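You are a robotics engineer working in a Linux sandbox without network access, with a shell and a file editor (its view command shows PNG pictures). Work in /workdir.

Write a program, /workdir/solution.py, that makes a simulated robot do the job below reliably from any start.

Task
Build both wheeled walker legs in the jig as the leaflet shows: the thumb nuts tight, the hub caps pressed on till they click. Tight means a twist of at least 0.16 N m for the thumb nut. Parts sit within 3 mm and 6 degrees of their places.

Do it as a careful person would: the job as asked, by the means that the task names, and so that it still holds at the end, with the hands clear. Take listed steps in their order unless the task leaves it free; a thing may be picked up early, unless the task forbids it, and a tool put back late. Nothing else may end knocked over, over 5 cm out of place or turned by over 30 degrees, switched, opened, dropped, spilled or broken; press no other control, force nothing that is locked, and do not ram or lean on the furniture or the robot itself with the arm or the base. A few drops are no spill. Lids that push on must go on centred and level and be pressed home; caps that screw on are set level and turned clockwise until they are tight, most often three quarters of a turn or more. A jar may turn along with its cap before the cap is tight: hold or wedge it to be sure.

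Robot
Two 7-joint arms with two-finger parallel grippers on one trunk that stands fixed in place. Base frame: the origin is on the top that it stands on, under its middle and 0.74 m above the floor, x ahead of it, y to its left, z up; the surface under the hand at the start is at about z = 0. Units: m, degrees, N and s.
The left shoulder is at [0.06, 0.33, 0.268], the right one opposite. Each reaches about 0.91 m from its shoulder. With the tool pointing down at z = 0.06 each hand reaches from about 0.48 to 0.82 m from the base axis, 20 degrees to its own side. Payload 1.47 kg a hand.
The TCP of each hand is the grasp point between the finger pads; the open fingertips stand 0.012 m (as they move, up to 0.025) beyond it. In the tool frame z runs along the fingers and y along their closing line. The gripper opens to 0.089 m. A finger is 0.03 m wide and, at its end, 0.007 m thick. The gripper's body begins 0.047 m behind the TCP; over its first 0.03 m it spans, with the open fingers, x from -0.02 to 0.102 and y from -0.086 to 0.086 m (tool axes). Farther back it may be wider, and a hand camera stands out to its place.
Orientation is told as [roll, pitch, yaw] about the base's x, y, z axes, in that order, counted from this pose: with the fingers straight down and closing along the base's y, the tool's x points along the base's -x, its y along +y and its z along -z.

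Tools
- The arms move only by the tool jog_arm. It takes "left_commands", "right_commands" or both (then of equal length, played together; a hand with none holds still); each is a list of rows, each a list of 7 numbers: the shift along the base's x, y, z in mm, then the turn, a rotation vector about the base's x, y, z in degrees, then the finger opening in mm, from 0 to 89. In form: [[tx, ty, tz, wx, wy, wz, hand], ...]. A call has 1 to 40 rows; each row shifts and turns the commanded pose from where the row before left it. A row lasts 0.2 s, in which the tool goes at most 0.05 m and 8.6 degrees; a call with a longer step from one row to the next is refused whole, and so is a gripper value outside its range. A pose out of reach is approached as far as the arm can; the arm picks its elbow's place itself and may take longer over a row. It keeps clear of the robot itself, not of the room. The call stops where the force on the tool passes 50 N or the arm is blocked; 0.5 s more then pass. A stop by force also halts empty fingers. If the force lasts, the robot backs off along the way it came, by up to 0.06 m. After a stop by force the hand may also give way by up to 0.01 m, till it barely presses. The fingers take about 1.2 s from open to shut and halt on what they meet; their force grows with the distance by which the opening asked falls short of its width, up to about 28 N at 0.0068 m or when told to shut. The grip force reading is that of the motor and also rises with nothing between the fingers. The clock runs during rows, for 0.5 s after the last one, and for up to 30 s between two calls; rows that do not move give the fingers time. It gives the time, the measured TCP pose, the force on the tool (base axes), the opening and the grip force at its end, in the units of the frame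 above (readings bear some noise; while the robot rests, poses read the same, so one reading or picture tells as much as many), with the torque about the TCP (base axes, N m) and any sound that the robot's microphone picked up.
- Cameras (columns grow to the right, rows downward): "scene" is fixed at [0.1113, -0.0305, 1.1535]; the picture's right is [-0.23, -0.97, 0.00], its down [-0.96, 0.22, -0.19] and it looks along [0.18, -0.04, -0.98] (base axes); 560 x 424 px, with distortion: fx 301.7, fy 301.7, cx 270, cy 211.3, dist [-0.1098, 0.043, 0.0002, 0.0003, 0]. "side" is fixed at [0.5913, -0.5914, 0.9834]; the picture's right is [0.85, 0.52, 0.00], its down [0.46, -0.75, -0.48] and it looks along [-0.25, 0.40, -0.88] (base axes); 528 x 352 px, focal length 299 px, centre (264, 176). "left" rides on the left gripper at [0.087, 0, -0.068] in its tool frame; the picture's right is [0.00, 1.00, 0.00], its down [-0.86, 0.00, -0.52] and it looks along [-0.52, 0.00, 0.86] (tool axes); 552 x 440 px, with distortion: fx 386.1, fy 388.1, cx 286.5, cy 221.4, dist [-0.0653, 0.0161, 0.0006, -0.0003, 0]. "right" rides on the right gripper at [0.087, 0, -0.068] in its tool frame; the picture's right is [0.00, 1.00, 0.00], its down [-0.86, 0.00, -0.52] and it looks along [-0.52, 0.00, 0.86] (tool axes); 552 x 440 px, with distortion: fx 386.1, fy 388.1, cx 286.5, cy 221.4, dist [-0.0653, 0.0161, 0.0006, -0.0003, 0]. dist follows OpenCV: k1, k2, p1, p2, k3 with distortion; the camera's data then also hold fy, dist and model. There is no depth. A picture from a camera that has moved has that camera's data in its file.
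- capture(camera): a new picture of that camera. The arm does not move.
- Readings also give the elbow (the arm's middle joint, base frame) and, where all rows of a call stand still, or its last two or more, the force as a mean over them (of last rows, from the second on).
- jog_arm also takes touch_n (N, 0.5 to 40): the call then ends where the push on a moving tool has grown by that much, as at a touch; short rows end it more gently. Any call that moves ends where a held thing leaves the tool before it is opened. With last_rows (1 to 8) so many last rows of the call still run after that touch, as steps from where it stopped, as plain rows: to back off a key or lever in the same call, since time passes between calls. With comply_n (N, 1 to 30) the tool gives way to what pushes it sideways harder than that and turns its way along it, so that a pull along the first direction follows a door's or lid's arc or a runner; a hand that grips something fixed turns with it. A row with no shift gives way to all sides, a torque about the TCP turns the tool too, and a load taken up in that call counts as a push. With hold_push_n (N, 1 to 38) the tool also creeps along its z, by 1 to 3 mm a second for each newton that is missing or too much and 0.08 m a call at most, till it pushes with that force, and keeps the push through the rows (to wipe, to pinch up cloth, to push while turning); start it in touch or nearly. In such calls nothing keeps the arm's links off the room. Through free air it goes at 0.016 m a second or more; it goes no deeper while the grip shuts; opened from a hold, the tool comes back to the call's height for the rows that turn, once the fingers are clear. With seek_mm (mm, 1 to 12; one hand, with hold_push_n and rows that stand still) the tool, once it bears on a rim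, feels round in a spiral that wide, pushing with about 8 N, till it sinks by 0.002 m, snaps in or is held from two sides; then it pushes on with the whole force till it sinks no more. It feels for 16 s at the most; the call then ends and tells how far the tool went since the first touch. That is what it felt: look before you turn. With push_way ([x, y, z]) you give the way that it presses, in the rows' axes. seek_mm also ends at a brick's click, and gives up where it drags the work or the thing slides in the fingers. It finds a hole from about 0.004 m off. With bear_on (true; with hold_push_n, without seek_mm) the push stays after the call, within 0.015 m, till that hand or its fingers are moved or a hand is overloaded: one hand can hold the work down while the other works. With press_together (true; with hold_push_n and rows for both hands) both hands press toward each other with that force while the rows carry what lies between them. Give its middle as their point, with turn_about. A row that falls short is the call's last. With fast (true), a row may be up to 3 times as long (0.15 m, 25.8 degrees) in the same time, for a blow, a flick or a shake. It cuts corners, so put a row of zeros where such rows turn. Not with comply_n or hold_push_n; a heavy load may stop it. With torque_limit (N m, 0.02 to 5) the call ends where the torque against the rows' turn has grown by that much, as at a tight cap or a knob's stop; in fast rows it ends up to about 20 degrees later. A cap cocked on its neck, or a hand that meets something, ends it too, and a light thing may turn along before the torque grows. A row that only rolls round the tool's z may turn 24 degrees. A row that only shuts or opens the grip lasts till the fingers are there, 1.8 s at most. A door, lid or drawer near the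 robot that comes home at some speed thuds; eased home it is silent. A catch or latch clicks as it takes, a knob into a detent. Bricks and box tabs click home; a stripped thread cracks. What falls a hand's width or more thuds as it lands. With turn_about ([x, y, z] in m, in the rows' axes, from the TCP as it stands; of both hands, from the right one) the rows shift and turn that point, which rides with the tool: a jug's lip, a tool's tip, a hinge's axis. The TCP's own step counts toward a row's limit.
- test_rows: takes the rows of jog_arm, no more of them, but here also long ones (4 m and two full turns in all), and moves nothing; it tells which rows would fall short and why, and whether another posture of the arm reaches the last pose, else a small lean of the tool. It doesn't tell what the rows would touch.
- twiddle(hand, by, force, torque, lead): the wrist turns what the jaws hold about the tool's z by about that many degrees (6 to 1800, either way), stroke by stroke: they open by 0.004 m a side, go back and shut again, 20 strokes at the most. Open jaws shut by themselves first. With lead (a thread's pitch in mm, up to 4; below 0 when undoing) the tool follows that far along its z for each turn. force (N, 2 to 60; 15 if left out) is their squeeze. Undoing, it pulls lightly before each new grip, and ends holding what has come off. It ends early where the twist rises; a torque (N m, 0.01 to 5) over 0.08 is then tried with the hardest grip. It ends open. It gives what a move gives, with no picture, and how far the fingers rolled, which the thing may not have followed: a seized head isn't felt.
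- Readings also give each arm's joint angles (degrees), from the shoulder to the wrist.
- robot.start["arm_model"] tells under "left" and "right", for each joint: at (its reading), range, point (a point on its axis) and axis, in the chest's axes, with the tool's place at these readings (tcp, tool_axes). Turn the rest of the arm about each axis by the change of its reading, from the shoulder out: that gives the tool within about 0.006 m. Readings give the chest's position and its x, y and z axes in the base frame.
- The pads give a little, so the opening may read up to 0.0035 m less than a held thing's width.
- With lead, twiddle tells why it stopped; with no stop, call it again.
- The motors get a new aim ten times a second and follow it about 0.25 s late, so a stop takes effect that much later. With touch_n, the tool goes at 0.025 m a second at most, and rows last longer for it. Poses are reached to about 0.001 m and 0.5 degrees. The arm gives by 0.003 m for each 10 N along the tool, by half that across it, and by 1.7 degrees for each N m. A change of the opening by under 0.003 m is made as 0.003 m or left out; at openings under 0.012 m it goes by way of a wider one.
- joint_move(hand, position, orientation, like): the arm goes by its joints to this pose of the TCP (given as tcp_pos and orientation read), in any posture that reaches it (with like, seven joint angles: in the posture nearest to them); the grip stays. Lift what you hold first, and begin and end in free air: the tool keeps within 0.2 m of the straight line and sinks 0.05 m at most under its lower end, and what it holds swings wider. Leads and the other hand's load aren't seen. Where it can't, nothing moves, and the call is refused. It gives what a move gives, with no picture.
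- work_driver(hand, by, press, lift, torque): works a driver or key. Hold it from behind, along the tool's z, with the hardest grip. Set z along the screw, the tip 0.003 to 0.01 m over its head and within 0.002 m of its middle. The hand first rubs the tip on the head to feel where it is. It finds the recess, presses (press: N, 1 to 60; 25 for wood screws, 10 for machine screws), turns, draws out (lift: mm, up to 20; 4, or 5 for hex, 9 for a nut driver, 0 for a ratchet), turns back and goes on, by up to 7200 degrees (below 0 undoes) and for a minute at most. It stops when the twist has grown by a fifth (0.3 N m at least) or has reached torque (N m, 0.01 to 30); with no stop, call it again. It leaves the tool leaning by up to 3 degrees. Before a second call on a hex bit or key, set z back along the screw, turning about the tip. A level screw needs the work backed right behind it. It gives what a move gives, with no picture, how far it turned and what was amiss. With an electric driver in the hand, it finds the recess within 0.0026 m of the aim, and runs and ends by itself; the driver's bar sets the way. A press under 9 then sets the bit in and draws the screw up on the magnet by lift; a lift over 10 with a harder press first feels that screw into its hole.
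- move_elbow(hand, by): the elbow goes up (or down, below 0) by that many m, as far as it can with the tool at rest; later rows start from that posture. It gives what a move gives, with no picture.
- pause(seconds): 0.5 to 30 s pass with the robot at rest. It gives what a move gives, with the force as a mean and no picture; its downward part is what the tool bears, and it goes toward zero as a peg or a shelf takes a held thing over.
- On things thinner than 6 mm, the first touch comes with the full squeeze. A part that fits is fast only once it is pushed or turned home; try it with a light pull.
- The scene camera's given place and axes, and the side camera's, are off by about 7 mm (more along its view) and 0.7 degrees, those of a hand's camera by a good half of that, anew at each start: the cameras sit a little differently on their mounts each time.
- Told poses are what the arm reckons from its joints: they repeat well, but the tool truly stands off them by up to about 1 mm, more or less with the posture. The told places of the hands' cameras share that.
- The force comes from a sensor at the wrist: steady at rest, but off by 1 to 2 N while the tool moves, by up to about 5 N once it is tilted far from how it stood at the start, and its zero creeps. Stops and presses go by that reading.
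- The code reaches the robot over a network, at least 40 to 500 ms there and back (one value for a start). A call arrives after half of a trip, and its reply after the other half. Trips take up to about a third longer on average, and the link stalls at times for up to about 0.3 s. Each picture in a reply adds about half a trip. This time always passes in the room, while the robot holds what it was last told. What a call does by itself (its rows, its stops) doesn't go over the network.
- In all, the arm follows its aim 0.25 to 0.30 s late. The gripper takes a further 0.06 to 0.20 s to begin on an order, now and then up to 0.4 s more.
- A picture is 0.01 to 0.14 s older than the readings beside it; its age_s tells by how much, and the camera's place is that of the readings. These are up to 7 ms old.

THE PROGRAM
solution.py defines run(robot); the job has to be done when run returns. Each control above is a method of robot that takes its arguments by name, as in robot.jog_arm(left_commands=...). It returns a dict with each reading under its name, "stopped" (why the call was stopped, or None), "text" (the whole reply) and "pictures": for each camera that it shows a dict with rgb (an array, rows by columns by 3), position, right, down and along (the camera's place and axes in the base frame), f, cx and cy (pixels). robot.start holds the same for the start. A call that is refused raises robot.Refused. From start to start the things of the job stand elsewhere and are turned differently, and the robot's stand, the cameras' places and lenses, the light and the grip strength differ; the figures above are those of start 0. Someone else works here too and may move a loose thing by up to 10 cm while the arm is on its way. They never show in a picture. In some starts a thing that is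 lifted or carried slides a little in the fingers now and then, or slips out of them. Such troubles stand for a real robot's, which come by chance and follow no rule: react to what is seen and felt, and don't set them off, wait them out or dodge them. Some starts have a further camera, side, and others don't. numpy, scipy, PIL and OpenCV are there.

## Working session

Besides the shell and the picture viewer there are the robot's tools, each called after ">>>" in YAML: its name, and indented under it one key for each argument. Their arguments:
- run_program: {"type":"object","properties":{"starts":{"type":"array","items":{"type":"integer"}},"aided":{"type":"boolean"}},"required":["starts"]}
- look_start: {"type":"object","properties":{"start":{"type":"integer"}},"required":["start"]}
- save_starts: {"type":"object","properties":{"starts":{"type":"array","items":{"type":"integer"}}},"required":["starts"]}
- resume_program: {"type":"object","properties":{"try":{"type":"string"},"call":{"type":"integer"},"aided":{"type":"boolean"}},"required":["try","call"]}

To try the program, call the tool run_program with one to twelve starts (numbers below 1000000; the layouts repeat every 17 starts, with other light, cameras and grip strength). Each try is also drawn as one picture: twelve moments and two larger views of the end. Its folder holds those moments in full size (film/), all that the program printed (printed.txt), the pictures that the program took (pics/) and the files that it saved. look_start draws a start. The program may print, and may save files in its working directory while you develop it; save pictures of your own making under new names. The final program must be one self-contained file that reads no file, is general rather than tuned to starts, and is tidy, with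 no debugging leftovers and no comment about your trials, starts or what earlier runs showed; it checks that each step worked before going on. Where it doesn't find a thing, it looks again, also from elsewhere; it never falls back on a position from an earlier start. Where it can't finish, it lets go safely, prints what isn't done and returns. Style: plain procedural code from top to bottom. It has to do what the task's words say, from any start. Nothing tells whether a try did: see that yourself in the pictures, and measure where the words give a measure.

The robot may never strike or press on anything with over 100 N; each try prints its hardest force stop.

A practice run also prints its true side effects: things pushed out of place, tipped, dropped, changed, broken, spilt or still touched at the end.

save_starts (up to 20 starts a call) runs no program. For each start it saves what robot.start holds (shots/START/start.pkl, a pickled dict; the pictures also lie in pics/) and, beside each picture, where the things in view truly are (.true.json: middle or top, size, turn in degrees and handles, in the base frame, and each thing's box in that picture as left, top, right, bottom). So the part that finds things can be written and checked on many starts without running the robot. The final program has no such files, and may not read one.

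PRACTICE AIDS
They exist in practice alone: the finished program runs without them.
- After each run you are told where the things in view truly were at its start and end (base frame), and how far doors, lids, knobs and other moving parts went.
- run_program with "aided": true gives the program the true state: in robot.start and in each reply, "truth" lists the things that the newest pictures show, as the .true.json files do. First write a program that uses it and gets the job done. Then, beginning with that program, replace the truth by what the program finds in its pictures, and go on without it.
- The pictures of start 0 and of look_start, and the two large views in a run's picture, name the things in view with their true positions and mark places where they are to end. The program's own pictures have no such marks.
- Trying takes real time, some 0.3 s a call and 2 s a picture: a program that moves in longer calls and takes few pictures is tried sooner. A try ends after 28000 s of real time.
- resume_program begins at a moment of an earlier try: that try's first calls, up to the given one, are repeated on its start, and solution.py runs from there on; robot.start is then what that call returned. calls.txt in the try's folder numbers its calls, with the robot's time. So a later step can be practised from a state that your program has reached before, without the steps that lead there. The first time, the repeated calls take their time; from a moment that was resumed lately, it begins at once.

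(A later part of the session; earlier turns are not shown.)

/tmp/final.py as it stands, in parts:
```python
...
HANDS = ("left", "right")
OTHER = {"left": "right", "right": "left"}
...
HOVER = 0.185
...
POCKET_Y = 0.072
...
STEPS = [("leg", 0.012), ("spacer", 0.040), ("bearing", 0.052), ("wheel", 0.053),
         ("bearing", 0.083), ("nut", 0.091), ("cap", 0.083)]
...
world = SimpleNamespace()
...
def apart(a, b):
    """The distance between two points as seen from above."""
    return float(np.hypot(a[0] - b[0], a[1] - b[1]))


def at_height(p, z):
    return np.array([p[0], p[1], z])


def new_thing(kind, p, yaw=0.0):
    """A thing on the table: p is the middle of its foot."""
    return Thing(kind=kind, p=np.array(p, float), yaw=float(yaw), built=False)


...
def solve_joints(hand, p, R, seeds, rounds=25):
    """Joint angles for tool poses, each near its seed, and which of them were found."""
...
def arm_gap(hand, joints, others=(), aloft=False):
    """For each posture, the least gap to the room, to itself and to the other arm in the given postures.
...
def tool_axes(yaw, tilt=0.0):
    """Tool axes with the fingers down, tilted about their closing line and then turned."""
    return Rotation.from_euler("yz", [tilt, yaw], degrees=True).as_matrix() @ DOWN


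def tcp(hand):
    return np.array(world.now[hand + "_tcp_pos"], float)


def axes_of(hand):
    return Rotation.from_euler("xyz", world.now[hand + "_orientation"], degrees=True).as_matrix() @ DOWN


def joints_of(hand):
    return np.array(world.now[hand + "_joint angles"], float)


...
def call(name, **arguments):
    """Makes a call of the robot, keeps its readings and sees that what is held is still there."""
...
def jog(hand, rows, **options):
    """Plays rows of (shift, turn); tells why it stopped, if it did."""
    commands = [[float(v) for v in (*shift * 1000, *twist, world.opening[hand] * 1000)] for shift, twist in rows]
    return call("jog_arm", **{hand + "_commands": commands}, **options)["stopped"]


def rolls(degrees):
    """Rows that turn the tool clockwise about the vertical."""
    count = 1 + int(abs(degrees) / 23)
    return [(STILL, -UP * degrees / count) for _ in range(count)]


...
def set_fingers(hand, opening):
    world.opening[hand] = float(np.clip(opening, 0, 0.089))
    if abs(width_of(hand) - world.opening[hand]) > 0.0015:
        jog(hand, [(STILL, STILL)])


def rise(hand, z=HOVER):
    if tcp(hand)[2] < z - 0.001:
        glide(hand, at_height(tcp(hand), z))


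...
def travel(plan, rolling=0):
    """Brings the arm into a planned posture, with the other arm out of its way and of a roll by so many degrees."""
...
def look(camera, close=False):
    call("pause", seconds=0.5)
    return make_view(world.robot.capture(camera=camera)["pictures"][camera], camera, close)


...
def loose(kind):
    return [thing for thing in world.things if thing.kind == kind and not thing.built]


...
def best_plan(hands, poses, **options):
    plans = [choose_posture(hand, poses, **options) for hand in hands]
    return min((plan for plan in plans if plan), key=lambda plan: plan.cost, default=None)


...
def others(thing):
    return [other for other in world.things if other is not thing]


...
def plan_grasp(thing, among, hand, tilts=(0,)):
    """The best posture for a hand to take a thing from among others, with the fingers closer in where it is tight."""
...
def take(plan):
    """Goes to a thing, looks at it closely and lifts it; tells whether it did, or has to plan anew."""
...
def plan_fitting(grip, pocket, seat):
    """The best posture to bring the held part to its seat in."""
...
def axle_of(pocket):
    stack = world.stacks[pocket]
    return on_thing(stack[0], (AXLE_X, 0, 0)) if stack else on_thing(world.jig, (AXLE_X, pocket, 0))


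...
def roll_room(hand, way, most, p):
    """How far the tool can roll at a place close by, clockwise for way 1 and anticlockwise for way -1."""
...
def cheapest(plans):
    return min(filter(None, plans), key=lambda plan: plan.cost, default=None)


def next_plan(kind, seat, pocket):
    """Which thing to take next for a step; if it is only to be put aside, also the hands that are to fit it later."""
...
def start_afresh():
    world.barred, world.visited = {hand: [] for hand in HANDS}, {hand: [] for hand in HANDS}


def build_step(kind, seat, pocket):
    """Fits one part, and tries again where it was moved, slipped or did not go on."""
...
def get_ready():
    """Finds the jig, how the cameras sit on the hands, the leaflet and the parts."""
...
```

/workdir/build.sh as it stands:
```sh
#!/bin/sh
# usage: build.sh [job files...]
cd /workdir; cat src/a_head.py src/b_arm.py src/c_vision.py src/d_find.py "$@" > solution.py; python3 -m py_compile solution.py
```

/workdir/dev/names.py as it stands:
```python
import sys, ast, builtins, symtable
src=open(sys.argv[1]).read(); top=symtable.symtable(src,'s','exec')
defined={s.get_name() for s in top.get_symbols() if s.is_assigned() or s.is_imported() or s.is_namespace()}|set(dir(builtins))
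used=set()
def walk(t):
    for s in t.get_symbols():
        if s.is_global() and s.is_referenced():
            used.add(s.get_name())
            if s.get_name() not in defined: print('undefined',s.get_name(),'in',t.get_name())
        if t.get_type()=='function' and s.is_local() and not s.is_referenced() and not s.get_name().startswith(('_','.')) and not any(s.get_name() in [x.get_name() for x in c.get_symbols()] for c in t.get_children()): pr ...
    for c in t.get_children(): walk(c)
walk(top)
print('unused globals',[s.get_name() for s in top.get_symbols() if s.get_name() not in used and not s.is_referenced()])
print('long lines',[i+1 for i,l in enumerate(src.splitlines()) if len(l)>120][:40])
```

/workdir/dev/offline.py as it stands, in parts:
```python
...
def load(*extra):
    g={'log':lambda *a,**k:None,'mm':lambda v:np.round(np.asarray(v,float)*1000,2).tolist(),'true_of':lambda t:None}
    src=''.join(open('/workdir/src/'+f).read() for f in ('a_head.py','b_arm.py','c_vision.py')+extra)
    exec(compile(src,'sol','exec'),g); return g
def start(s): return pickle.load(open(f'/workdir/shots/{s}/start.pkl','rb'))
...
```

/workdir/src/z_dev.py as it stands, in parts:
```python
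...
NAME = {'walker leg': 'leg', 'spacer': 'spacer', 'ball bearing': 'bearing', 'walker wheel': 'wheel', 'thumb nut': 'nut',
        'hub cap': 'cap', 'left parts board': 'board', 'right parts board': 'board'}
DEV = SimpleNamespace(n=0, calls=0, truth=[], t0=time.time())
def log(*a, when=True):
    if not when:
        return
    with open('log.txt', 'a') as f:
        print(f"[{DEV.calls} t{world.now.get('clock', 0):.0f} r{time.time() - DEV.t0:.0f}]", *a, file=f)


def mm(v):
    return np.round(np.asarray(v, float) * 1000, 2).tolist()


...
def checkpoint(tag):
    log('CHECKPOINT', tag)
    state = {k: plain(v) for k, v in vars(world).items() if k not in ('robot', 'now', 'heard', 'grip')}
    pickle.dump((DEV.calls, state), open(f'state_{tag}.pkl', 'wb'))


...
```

```bash
cd /workdir; python3 - <<'EOF'
import glob,re,os
for f in sorted(glob.glob('runs/01[3-7]_*/log.txt')+glob.glob('runs/013_*/printed.txt')):
    t=open(f).read().splitlines()
    steps=sum('CHECKPOINT' in l for l in t)
    if not steps: continue
    ev=[]; kind=None
    for l in t:
        m=re.search(r'\] (\w+) (left|right) high',l)
        if m: kind=m.group(1)
        m=re.search(r'held \[(.*?)\] ([\d.]+)',l)
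        if m:
            v=[float(x) for x in m.group(1).split(',')]
            if max(map(abs,v))>1.2: ev.append(f'slide:{kind}{[round(x,1) for x in v]}')
        if 'left the tool' in l: ev.append(f'SLIP:{kind}')
        if '] moved' in l: ev.append('moved')
    print(f.split('/')[1],steps,' '.join(ev))
EOF
```

```text
013_start102 4 
013_start103 4 SLIP:leg
013_start104 15 slide:leg[0.5, 0.3, 1.8] SLIP:bearing SLIP:bearing moved SLIP:cap slide:cap[-1.4, -0.0, 0.0]
013_start105 4 SLIP:spacer
013_start107 2 moved
013_start108 2 
013_start109 15 SLIP:bearing SLIP:cap moved SLIP:cap
013_start111 15 moved moved SLIP:cap SLIP:cap
013_start112 5 slide:leg[-3.6, -0.2, 3.2] slide:bearing[2.1, 0.0, 0.0]
013_start113 1 
013_start115 2 
013_start116 15 moved SLIP:cap SLIP:cap
015_start119 6 slide:bearing[-2.0, -0.3, -0.0]
015_start121 15 moved
015_start123 15 moved
015_start124 15 SLIP:bearing SLIP:bearing SLIP:bearing moved
015_start125 15 SLIP:leg moved
015_start127 15 
015_start129 6 slide:leg[2.7, -0.6, 6.3]
015_start130 6 
015_start131 11 slide:spacer[-1.5, 0.1, -0.0] SLIP:wheel
015_start132 15 SLIP:bearing moved moved
015_start134 15 
015_start135 12 slide:leg[-3.0, -0.8, 5.0] slide:leg[2.4, -0.6, 3.5] slide:bearing[2.4, -0.1, -0.0]
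016_start119 15 SLIP:bearing
016_start129 6 
016_start130 15 SLIP:bearing
016_start131 15 
016_start135 5 slide:bearing[1.9, 0.0, -0.0] SLIP:bearing
016_start137 15 SLIP:bearing
016_start139 15 
016_start143 15 SLIP:bearing
016_start145 12 slide:wheel[1.9, -0.2, 0.0] moved SLIP:bearing
016_start146 15 SLIP:bearing moved
016_start149 15 slide:wheel[1.5, -0.6, -0.0] moved
016_start150 15 
017_start129 15 moved moved moved
017_start135 2 SLIP:leg
017_start137 1 
017_start139 6 slide:spacer[2.6, -0.7, 0.0]
017_start145 15 moved SLIP:wheel slide:nut[1.4, -0.1, 0.0] moved slide:nut[3.1, -0.1, 0.0] moved moved
017_start153 15 SLIP:bearing SLIP:bearing
017_start157 15 
017_start158 15 
017_start161 15 
017_start162 14 slide:spacer[-2.0, 0.1, 0.0] SLIP:bearing moved SLIP:cap moved
017_start164 15 
017_start169 15 slide:bearing[1.6, -0.0, 0.0] slide:wheel[1.4, -0.1, -0.0] moved
```

```bash
cd /workdir; cat dev/show.py | head -30; ls runs/017_start135 | tr '\n' ' ' | cut -c1-900; echo; ls runs/017_start162 | grep view | tail -22 | tr '\n' ' '
```

```text
from offline import *
# usage: show.py run cols scale crop(cx,cy,r or -) numbers...
g=load('d_find.py','e_job.py')
import glob
run=glob.glob(f'/workdir/runs/{sys.argv[1]}*')[0]; cols=int(sys.argv[2]); sc=float(sys.argv[3])
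crop=None if sys.argv[4]=='-' else list(map(int,sys.argv[4].split(',')))
ims=[]
for n in sys.argv[5:]:
    v=getview(g,f'{run}/view_{int(n):04d}.pkl')
    ims.append(draw(g,v,[],sc,None if crop is None else (crop[:2],crop[2]),mask=False))
sheet(ims,cols)
calls.txt film film.png log.txt pics printed.txt solution.py state_0.pkl state_1.pkl view_0004.pkl view_0008.pkl view_0012.pkl view_0016.pkl view_0020.pkl view_0025.pkl view_0030.pkl view_0036.pkl view_0040.pkl view_0044.pkl view_0048.pkl view_0052.pkl view_0057.pkl view_0062.pkl view_0067.pkl view_0070.pkl view_0073.pkl view_0076.pkl view_0079.pkl view_0082.pkl view_0085.pkl view_0090.pkl view_0093.pkl view_0096.pkl view_0100.pkl view_0103.pkl view_0106.pkl view_0109.pkl view_0112.pkl view_0115.pkl view_0118.pkl view_0122.pkl view_0125.pkl view_0128.pkl view_0131.pkl view_0136.pkl view_0142.pkl view_0148.pkl view_0152.pkl view_0155.pkl view_0158.pkl view_0163.pkl view_0171.pkl view_0174.pkl view_0177.pkl view_0180.pkl view_0183.pkl view_0186.pkl view_0190.pkl view_0193.pkl view_0196.pkl view_0199.pkl view_0202.pkl 

view_0686.pkl view_0691.pkl view_0698.pkl view_0701.pkl view_0712.pkl view_0716.pkl view_0719.pkl view_0723.pkl view_0726.pkl view_0729.pkl view_0734.pkl view_0740.pkl view_0745.pkl view_0757.pkl view_0761.pkl view_0764.pkl view_0767.pkl view_0771.pkl view_0775.pkl view_0778.pkl view_0783.pkl view_0787.pkl 
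```

```bash
cd /workdir; grep -h -B3 -A3 "left the tool" runs/017_start153/log.txt runs/017_start145/log.txt | cut -c1-170; cd dev; python3 show.py 017_start135 2 1.3 - 171 174; cp ../pics/m0.png ../pics/m1.png; python3 show.py 017_start162 3 0.9 - 698 701 712 716 719 723
```

```text
[230 t413 r884]    press [-0.09, -0.14, 1.4] [-1.4 -1.1  4.4] [-0.2  0.1 -0.3] 0.0132
[231 t414 r886]    press [0.51, 0.56, 1.4] [-2.5 -2.6  9.1] [ 0.3 -0.1  0.1] 0.0141
[232 t416 r890]    press [1.01, 1.46, 0.7] [-2.6 -1.4 13. ] [-0.2  0.6 -0. ] 0.0101
[233 t418 r893]     jog_arm stopped: stopped in row 3 (right hand): the held thing left the tool; the commanded pose is now the {}
[233 t418 r893] pressed 0.7 
[237 t422 r898] bearing in place? [0.11, 1.38, -0.0] -0.0 m0.64 s1.00 true [0.275, -0.087] z[0.053, 0.06] tilt 1 yaw -37.0
[237 t422 r898] CHECKPOINT 5
--
[383 t694 r1415]    press [0.61, 0.8, 6.7] [-3.8 -2.1 19.7] [ 0.   0.  -0.2] 0.0132
[384 t696 r1420]    press [0.81, 1.9, 5.1] [-2.4 -1.8 23.6] [-0.4  0.5 -0. ] 0.0137
[385 t698 r1424]    press [0.61, 0.7, -0.0] [-2.7 -0.3 25.4] [-0.3  0.3 -0. ] 0.0097
[386 t699 r1430]     jog_arm stopped: stopped in row 5 (right hand): the held thing left the tool; the commanded pose is now the {}
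[386 t699 r1430] pressed -0.0 
[390 t703 r1436] bearing in place? [0.89, -0.25, -0.0] -0.0 m0.61 s1.00 true [0.276, -0.087] z[0.083, 0.09] tilt 0 yaw -95.0
[390 t703 r1436] CHECKPOINT 9
--
[359 t673 r1333] ===== 7 ('wheel', 0.053, -0.072)
[367 t688 r1353] wheel left high [209.9, 404.08, 0.0] -0.0 low [-0.13, -0.22, 0.0] m0.77 s0.95 both [-0.04, -0.22, 0.27] m0.95 true [0.211, 0.404] z[0.0, 0.036] tilt 0 ya
[372 t696 r1368] gripped 0.0481 27.1 at [-0.15, 0.0, 46.93] seen [-0.09, 0.22, 0.0] 0.81
[373 t699 r1372]     jog_arm stopped: stopped in row 8 (left hand): the held thing left the tool; the commanded pose is now the  {}
[373 t699 r1372] DROPPED [210.0, 404.2, 127.2]
[378 t705 r1380] landed? [0.0, 0.0, 0.0] m0.00 s0.00 true [0.224, 0.062] z[0.053, 0.089] tilt 0 yaw -81.0
[384 t716 r1397] wheel left high [210.64, 403.98, 0.0] 0.0 low [0.03, 0.04, 0.0] m0.81 s0.95 both [-0.03, -0.1, 0.42] m0.89 true [0.212, 0.404] z[0.0, 0.036] tilt 0 yaw -
```

View /workdir/pics/m1.png

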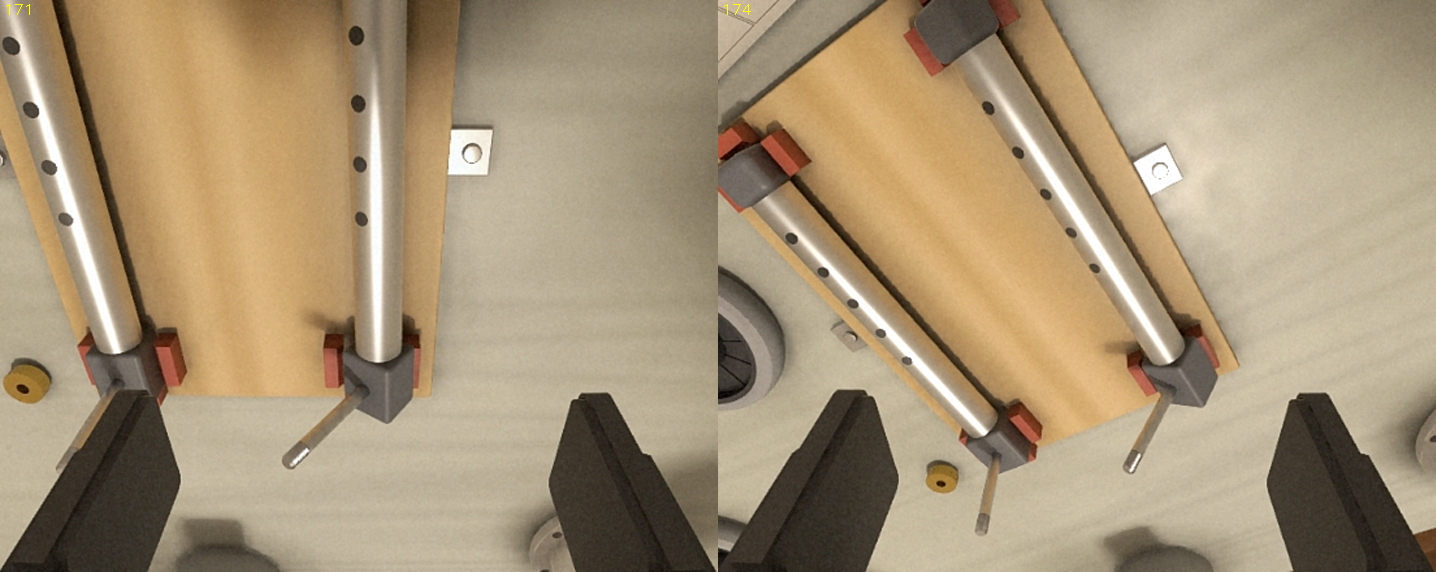

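View /workdir/pics/m0.png

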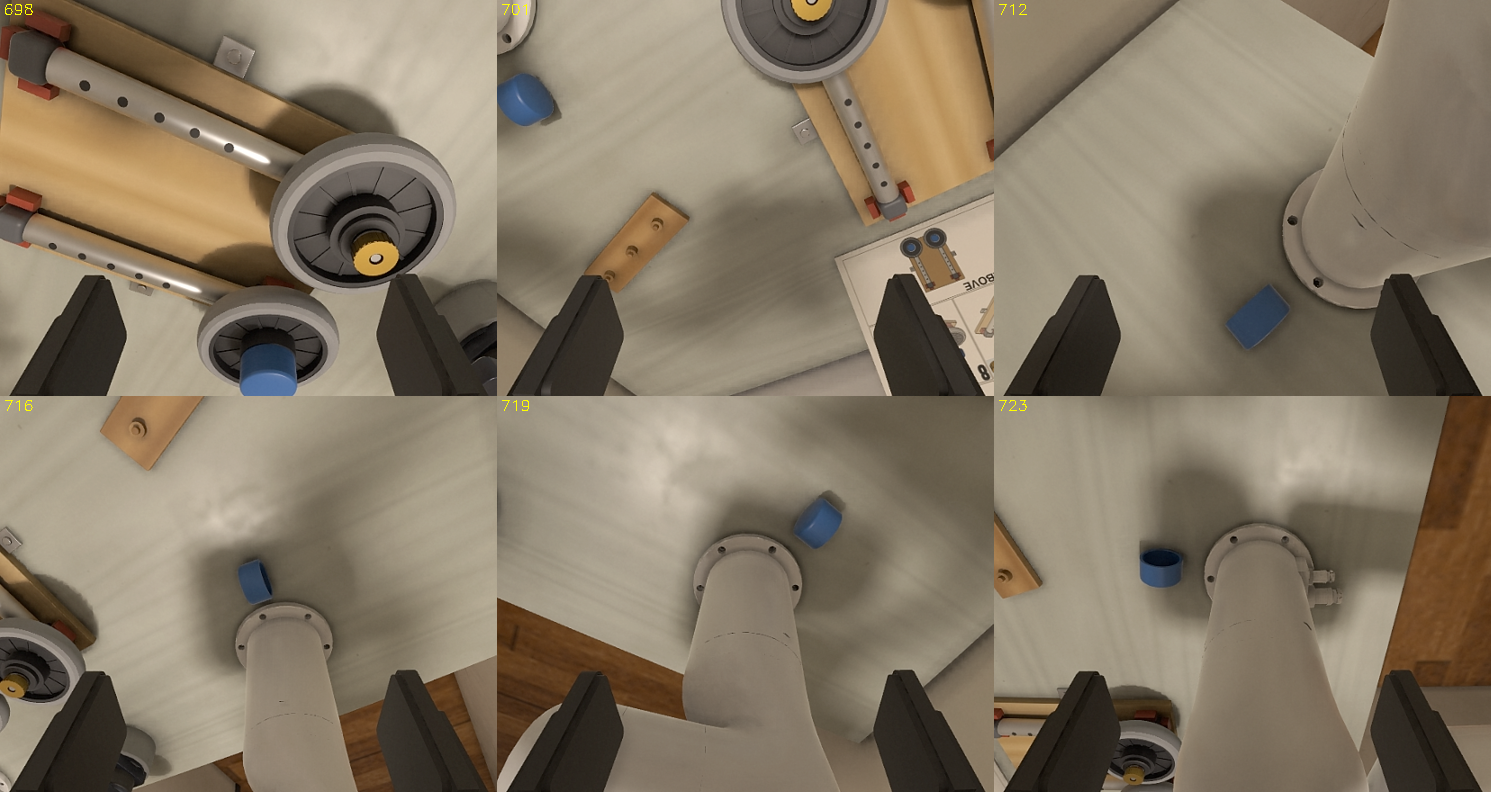

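```bash
cd /workdir; for s in 103 105; do grep -h -B3 -A6 "left the tool" runs/013_start$s/printed.txt | cut -c1-190; echo; done; cat dev/offline.py; python3 - <<'EOF'
import pickle
d=pickle.load(open('/workdir/runs/017_start162/view_0712.pkl','rb'))
for t in d['truth']: print(t)
d=pickle.load(open('/workdir/runs/017_start135/view_0171.pkl','rb'))
for t in d['truth']:
    if 'leg' in t['name']: print(t)
EOF
```

```text
[150 t310 r657] ===== 1 ('leg', 0.012, -0.072)
[156 t319 r677] leg right high [422.42, -298.76, -0.0] 2.88 low [0.59, 0.16, -0.0] m1.00 s0.80 both [0.45, 0.16, -0.3] m0.86 true [0.423, -0.298] z[0.0, 0.09] tilt 0 yaw -87.0
[161 t328 r696] gripped 0.0248 16.5 at [9.69, -0.0, 29.47] seen [-0.18, 0.16, -0.04] 1.0
[162 t331 r703]     jog_arm stopped: stopped in row 8 (right hand): the held thing left the tool; the commanded pose is now the {}
[162 t331 r703] DROPPED [412.6, -299.2, 123.7]
[173 t346 r738] leg right high [422.71, -313.6, -0.0] 356.2 low [0.52, -0.14, -0.0] m1.00 s0.60 both [0.4, -0.12, -0.36] m0.83 true [0.423, -0.313] z[0.0, 0.09] tilt 0 yaw -94.0
[178 t355 r756] gripped 0.0248 18.7 at [39.62, 0.0, 29.52] seen [0.01, 0.09, -0.22] 1.0
[183 t363 r780]    held [0.01, 0.08, -0.25] 1.0 [ 0.    0.06 -0.  ]
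[186 t372 r800] leg down [0.33, 0.62, 0.33] [ 0.6  0.  -1.6] [0.02, 0.13, -0.01]
[191 t379 r815] leg in place? [-0.14, 0.32, -0.0] 0.16 m1.00 s0.60 true [0.39, -0.132] z[0.012, 0.102] tilt 0 yaw -90.0

[158 t314 r622] spacer right high [411.59, -258.96, 20.0] -0.0 low [-0.03, -0.19, 0.0] m0.87 s1.00 both [0.39, 0.3, 0.9] m0.92 true [0.412, -0.259] z[0.02, 0.032] tilt 0 yaw -92.0
[163 t321 r640] gripped 0.0151 17.1 at [-0.31, 0.0, 28.3] seen [-0.04, 0.06, -0.0] 0.72
[169 t333 r673]     SOUND ['heard: thud']
[169 t333 r673]     jog_arm stopped: stopped in row 3 (right hand): the held thing left the tool; the commanded pose is now the {'heard': 'thud'}
[169 t333 r673] DROPPED [225.5, 61.3, 152.4]
[195 t381 r763] spacer left high [432.25, 364.57, 20.0] -0.0 low [-0.0, -0.13, 0.0] m0.86 s1.00 both [0.31, -0.0, 0.48] m0.94 true [0.432, 0.364] z[0.02, 0.032] tilt 0 yaw -82.0
[200 t389 r781] gripped 0.0155 27.9 at [-0.46, -0.0, 28.92] seen [0.12, 0.05, -0.0] 0.49
[209 t404 r824]    held [0.02, -0.1, 0.0] 0.49
[209 t404 r824] axle [-0.53, -0.52, 0.5] m0.87 s1.00 [224.95, 62.09, 11.5]
[212 t409 r836]    approach [0.25, 0.11, 0.08] [ 0.1 -0.   0.2]

import pickle, sys, json, time, numpy as np, cv2
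np.set_printoptions(precision=3,suppress=True,linewidth=200)
def load(*extra):
    g={'log':lambda *a,**k:None,'mm':lambda v:np.round(np.asarray(v,float)*1000,2).tolist(),'true_of':lambda t:None}
    src=''.join(open('/workdir/src/'+f).read() for f in ('a_head.py','b_arm.py','c_vision.py')+extra)
    exec(compile(src,'sol','exec'),g); return g
def start(s): return pickle.load(open(f'/workdir/shots/{s}/start.pkl','rb'))
def truth(s): return json.load(open(f'/workdir/shots/{s}/pics/000_scene.true.json'))['things']
def init(g,now,jig=(0.39,-0.06)):
    w=g['world']; w.now=now; w.rng=np.random.default_rng(0); w.heard=''
    w.opening={h:0.089 for h in g['HANDS']}; w.grip=None; w.lost_at={}; w.barred={'left':[],'right':[]}; w.visited={'left':[],'right':[]}; w.stacks={0.072:[],-0.072:[]}; w.mount={h:np.zeros(6) for h in g['HANDS']}
    w.jig=g['new_thing']('jig',[*jig,0]); w.leaflet=g['new_thing']('leaflet',[jig[0]+0.17,jig[1],0]); w.leaflet.half_width=0.30; w.things=[]
    return w

JIGS={0:(.389,-.16),1:(.389,-.06),2:(.389,-.11),3:(.339,-.01),4:(.339,-.11),5:(.339,-.01),6:(.339,-.11),7:(.389,-.06),8:(.389,-.06),9:(.339,-.01),10:(.239,.09),11:(.339,-.01),12:(.389,-.16),13:(.339,-.06),14:(.389,-.06),15:(.389,-.16),16:(.389,-.06)}
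NAME={'walker leg':'leg','spacer':'spacer','ball bearing':'bearing','walker wheel':'wheel','thumb nut':'nut','hub cap':'cap','left parts board':'board','right parts board':'board'}
def alltruth(s):
    import glob
    T={}
    for f in glob.glob(f'/workdir/shots/{s}/pics/*.true.json'):
        for t in json.load(open(f))['things']: T[(t['name'],tuple(t['centre']))]=t
    return list(T.values())
def setup(g,s):
    w=init(g,start(s),JIGS[s%17]); T=alltruth(s)
    L=[t for t in T if 'leaflet' in t['name']][0]
    w.leaflet=g['new_thing']('leaflet',[L['centre'][0]-0.0965,L['centre'][1],0],L['yaw']+90); w.leaflet.half_width=0.22
    w.things=[g['new_thing'](NAME[t['name']],[*t['centre'][:2],t['foot_top_z'][0]],t['yaw']+(90 if 'leg' in t['name'] else 0)) for t in T if t['name'] in NAME]
    if s%17==0 and sum(t.kind=='bearing' for t in w.things)<4:
        b=[t for t in w.things if t.kind=='board' and t.p[1]>0][0]; w.things.append(g['new_thing']('bearing',max((g['on_thing'](b,(k*0.058,0,0.02)) for k in (-1,1)),key=lambda p:p[1])))
    if sum(t.kind=='board' for t in w.things)<2:
        b=[t for t in w.things if t.kind=='board'][0]; P=[t.p for t in w.things if t.kind in('bearing','spacer') and g['apart'](t.p,b.p)>0.1]
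        d=P[0]-P[1]; w.things.append(g['new_thing']('board',np.mean(P,0)*[1,1,0],np.degrees(np.arctan2(d[1],d[0]))))
    return w

def getview(g,path,mount=None):
    from types import SimpleNamespace
    d=pickle.load(open(path,'rb')); d['raw']=d['rgb']
    d['rgb']=cv2.GaussianBlur(np.asarray(d['rgb'],np.float32),(0,0),0.6)
    d['clear']=np.unpackbits(d['clear'])[:d['rgb'].shape[0]*d['rgb'].shape[1]].reshape(d['rgb'].shape[:2]).astype(np.float32)
    v=SimpleNamespace(**d)
    return g['mounted'](v,mount[v.camera]) if mount else v
def getstate(g,path):
    from types import SimpleNamespace
    def un(x):
        if isinstance(x,tuple) and x and isinstance(x[0],str) and x[0]=='ns': return (g['Thing'] if x[1]=='Thing' else SimpleNamespace)(**{k:un(v) for k,v in x[2].items()})
        if isinstance(x,list): return [un(v) for v in x]
        if isinstance(x,dict): return {k:un(v) for k,v in x.items()}
        return x
    n,st=pickle.load(open(path,'rb')); vars(g['world']).update({k:un(v) for k,v in st.items()}); return g['world']
def draw(g,v,shapes,scale=1,crop=None,gamma=0.8,mask=True,dots=True):
    im=np.ascontiguousarray(v.raw[:,:,::-1]).copy(); im=(255*(im/255.)**gamma).astype(np.uint8)
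    if mask: im[v.clear<0.5,0]=np.minimum(im[v.clear<0.5,0].astype(int)+60,255)
    x0,y0=0,0
    if crop is not None:
        c,r=crop; x0,y0=int(c[0]-r),int(c[1]-r); im=cv2.copyMakeBorder(im,300,300,300,300,0)[y0+300:y0+300+2*r,x0+300:x0+300+2*r]
    im=cv2.resize(im,None,fx=scale,fy=scale,interpolation=cv2.INTER_CUBIC)
    for corners in shapes:
        wts,_=g['outline'](v,corners); uv=(g['project'](v,wts@corners)-[x0,y0]+0.5)*scale-0.5
        for p in uv:
            if np.abs(p).max()<5000: cv2.circle(im,(int(round(p[0]*8)),int(round(p[1]*8))),8,(0,255,0),-1,cv2.LINE_AA,3)
    cv2.putText(im,str(v.n),(3,14),0,0.5,(0,255,255),1)
    return im
def sheet(ims,cols,out='/workdir/pics/m0.png'):
    H=max(i.shape[0] for i in ims);W=max(i.shape[1] for i in ims)
    ims=[cv2.copyMakeBorder(i,0,H-i.shape[0],0,W-i.shape[1],0) for i in ims]
    while len(ims)%cols: ims.append(ims[0]*0)
    cv2.imwrite(out,np.vstack([np.hstack(ims[k:k+cols]) for k in range(0,len(ims),cols)]))
{'name': 'walker leg', 'centre': [0.341, 0.061, 0.057], 'size': [0.032, 0.27, 0.09], 'yaw': -90.0, 'tilt': 0, 'foot_top_z': [0.012, 0.102]}
{'name': 'spacer', 'centre': [0.226, 0.062, 0.046], 'size': [0.016, 0.015, 0.012], 'yaw': 144.0, 'tilt': 0, 'foot_top_z': [0.04, 0.052]}
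{'name': 'ball bearing', 'centre': [0.226, 0.062, 0.055], 'size': [0.022, 0.022, 0.007], 'yaw': -87.0, 'tilt': 0, 'foot_top_z': [0.052, 0.059]}
{'name': 'walker wheel', 'centre': [0.225, -0.082, 0.071], 'size': [0.125, 0.125, 0.036], 'yaw': 104.0, 'tilt': 1, 'foot_top_z': [0.052, 0.09]}
{'name': 'ball bearing', 'centre': [0.226, 0.062, 0.086], 'size': [0.022, 0.022, 0.007], 'yaw': 132.0, 'tilt': 0, 'foot_top_z': [0.083, 0.09]}
{'name': 'walker leg', 'centre': [0.34, -0.082, 0.057], 'size': [0.032, 0.27, 0.09], 'yaw': -90.0, 'tilt': 0, 'foot_top_z': [0.012, 0.102]}
{'name': 'spacer', 'centre': [0.225, -0.081, 0.046], 'size': [0.016, 0.015, 0.012], 'yaw': -50.0, 'tilt': 1, 'foot_top_z': [0.04, 0.052]}
{'name': 'ball bearing', 'centre': [0.225, -0.081, 0.055], 'size': [0.022, 0.022, 0.007], 'yaw': -23.0, 'tilt': 1, 'foot_top_z': [0.052, 0.059]}
{'name': 'walker wheel', 'centre': [0.226, 0.062, 0.071], 'size': [0.125, 0.125, 0.036], 'yaw': -80.0, 'tilt': 0, 'foot_top_z': [0.052, 0.089]}
{'name': 'ball bearing', 'centre': [0.225, -0.082, 0.087], 'size': [0.022, 0.022, 0.007], 'yaw': -10.0, 'tilt': 2, 'foot_top_z': [0.083, 0.091]}
{'name': 'thumb nut', 'centre': [0.225, -0.081, 0.097], 'size': [0.026, 0.026, 0.012], 'yaw': -113.0, 'tilt': 0, 'foot_top_z': [0.091, 0.103]}
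{'name': 'hub cap', 'centre': [0.227, 0.062, 0.096], 'size': [0.046, 0.046, 0.026], 'yaw': 142.0, 'tilt': 0, 'foot_top_z': [0.083, 0.109]}
{'name': 'thumb nut', 'centre': [0.226, 0.062, 0.097], 'size': [0.026, 0.026, 0.012], 'yaw': 76.0, 'tilt': 0, 'foot_top_z': [0.091, 0.103]}
{'name': 'hub cap', 'centre': [0.167, -0.35, 0.023], 'size': [0.046, 0.046, 0.026], 'yaw': -9.0, 'tilt': 90, 'foot_top_z': [-0.001, 0.047]}
{'name': 'right parts board', 'centre': [0.371, -0.392, 0.013], 'size': [0.17, 0.055, 0.026], 'yaw': -73.0, 'tilt': 0, 'foot_top_z': [0.0, 0.026]}
{'name': 'left parts board', 'centre': [0.399, 0.388, 0.013], 'size': [0.17, 0.055, 0.026], 'yaw': -98.0, 'tilt': 0, 'foot_top_z': [0.0, 0.026]}
{'name': 'walker leg', 'centre': [0.39, 0.012, 0.057], 'size': [0.032, 0.27, 0.09], 'yaw': -90.0, 'tilt': 0, 'foot_top_z': [0.012, 0.102]}
{'name': 'walker leg', 'centre': [0.391, -0.117, 0.058], 'size': [0.032, 0.27, 0.09], 'yaw': -89.0, 'tilt': 35, 'foot_top_z': [0.011, 0.104]}
```

```bash
cd /workdir
python3 - <<'EOF'
import json,numpy as np
print({s:tuple(np.round(json.load(open(f'/workdir/runs/017_start{s}/pics/000_left.json'))['position'],3).tolist()) for s in (153,157,161,164,169,145)})
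EOF
cat > src/x_exp2.py <<'EOF'


# practice only: let parts go on the way, and record how they land
import json
SMALL = KEYS


def all_true(kind):
    DEV.calls += 1
    return [t for t in world.robot.capture(camera='scene').get('truth', []) if NAME.get(t['name']) == kind]


def drop_one(kind, seat, pocket, rng):
    start_afresh()
    for _ in range(4):
        plan, takers = next_plan(kind, seat, pocket) if kind != 'wheel' else (cheapest(plan_grasp(t, others(t), h) for t in loose(kind) for h in HANDS), None)
        if take(plan):
            break
        rise(plan.hand)
    else:
        return
    grip, hand = world.grip, plan.hand
    way = (axle_of(pocket) - tcp(hand)) * [1, 1, 0]
    fitting = plan_fitting(grip, pocket, seat) if rng.random() < 0.6 else None
    if fitting and travel(fitting):
        way = -way + rng.normal(size=3) * [0.08, 0.08, 0]
    way = way / np.linalg.norm(way) * rng.uniform(0.012, 0.03)
    q, found = solve_joints(hand, tcp(hand) + np.arange(1, 7)[:, None] * way, axes_of(hand), np.tile(joints_of(hand), (6, 1)))
    if not found.all() or arm_gap(hand, q, [joints_of(OTHER[hand])]).min() < 0.01:
        way = way * 0.15
    world.grip = None
    spin_ = rng.uniform(-4, 4)
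    rows = [[*map(float, way * 1000), 0.0, 0.0, spin_, (world.opening[hand] + 0.02 * (k >= 1)) * 1000] for k in range(6)]
    call('jog_arm', **{hand + '_commands': rows})
    call('pause', seconds=3)
    set_fingers(hand, 0.089)
    first = look(hand)
    truth = [t for t in DEV.truth if NAME.get(t['name']) == kind] + all_true(kind)
    new = [t for t in truth if all(apart(t['centre'], o.p) > 0.008 for o in world.things if o.kind == kind)]
    log('FELL', kind, 'from', mm(tcp(hand)), 'view', first.n, json.dumps(new[:1]))
    if not new:
        return
    t = new[0]
    ghost = new_thing(kind, [*t['centre'][:2], t['foot_top_z'][0]], t['yaw'] + 90)
    ghost.built = True
    world.things.append(ghost)
    ns = []
    plan = best_plan(HANDS, [(at_height(ghost.p, HOVER), tool_axes(yaw), 0) for yaw in range(0, 360, 15)], rolling=90)
    if plan and travel(plan, 90):
        set_fingers(plan.hand, 0.089)
        for way_, most in ((1, 0), (1, 70), (-1, 140)):
            if most:
                jog(plan.hand, rolls(way_ * roll_room(plan.hand, way_, most, tcp(plan.hand))))
            ns.append(look(plan.hand).n)
    log('SAMPLE', json.dumps(dict(kind=kind, first=first.n, views=ns, true=t)))
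    checkpoint(f'd{first.n}')


def run(robot):
    import traceback
    world.robot, world.now, world.heard, world.grip = robot, robot.start, "", None
    world.rng, world.things, world.lost_at = np.random.default_rng(0), [], {}
    world.stacks = {POCKET_Y: [], -POCKET_Y: []}
    world.opening, world.mount = dict.fromkeys(HANDS, 0.089), dict.fromkeys(HANDS, np.zeros(6))
    key = tuple(np.round(robot.start['pictures']['left']['position'], 3).tolist())
    rng = np.random.default_rng(int(abs(sum(key)) * 1e5))
    get_ready()
    checkpoint('0')
    seats = dict(STEPS)
    if key in SMALL:
        for pocket in world.stacks:
            build_step('leg', 0.012, pocket)
        checkpoint('2')
        todo = ['spacer', 'spacer', 'bearing', 'bearing', 'nut', 'nut', 'cap', 'cap', 'wheel']
    else:
        todo = ['leg', 'leg']
    for k, kind in enumerate(todo):
        try:
            drop_one(kind, seats[kind], POCKET_Y * (-1) ** k, rng)
        except Exception:
            log('CRASH', traceback.format_exc())
            world.grip = None
            for hand in HANDS:
                rise(hand)
EOF
```

```text
{153: (0.303, -0.032, 0.343), 157: (0.305, -0.031, 0.403), 161: (0.414, -0.006, 0.321), 164: (0.376, -0.026, 0.383), 169: (0.427, -0.023, 0.342), 145: (0.376, 0.006, 0.318)}
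```

```bash
cd /workdir; sed -i 's/^SMALL = KEYS/SMALL = [(0.303, -0.032, 0.343), (0.305, -0.031, 0.403), (0.414, -0.006, 0.321), (0.376, -0.026, 0.383)]/' src/x_exp2.py; ./build.sh src/e_job.py src/z_dev.py src/x_exp2.py; python3 dev/names.py solution.py | grep -v "unused local"
```

```text
unused globals ['run', 'os', 'restore']
long lines [492, 1249, 1269, 1451, 1466, 1473, 1479, 1545, 1557, 1794, 1796, 1808, 1856, 1875, 1887, 1892]
```

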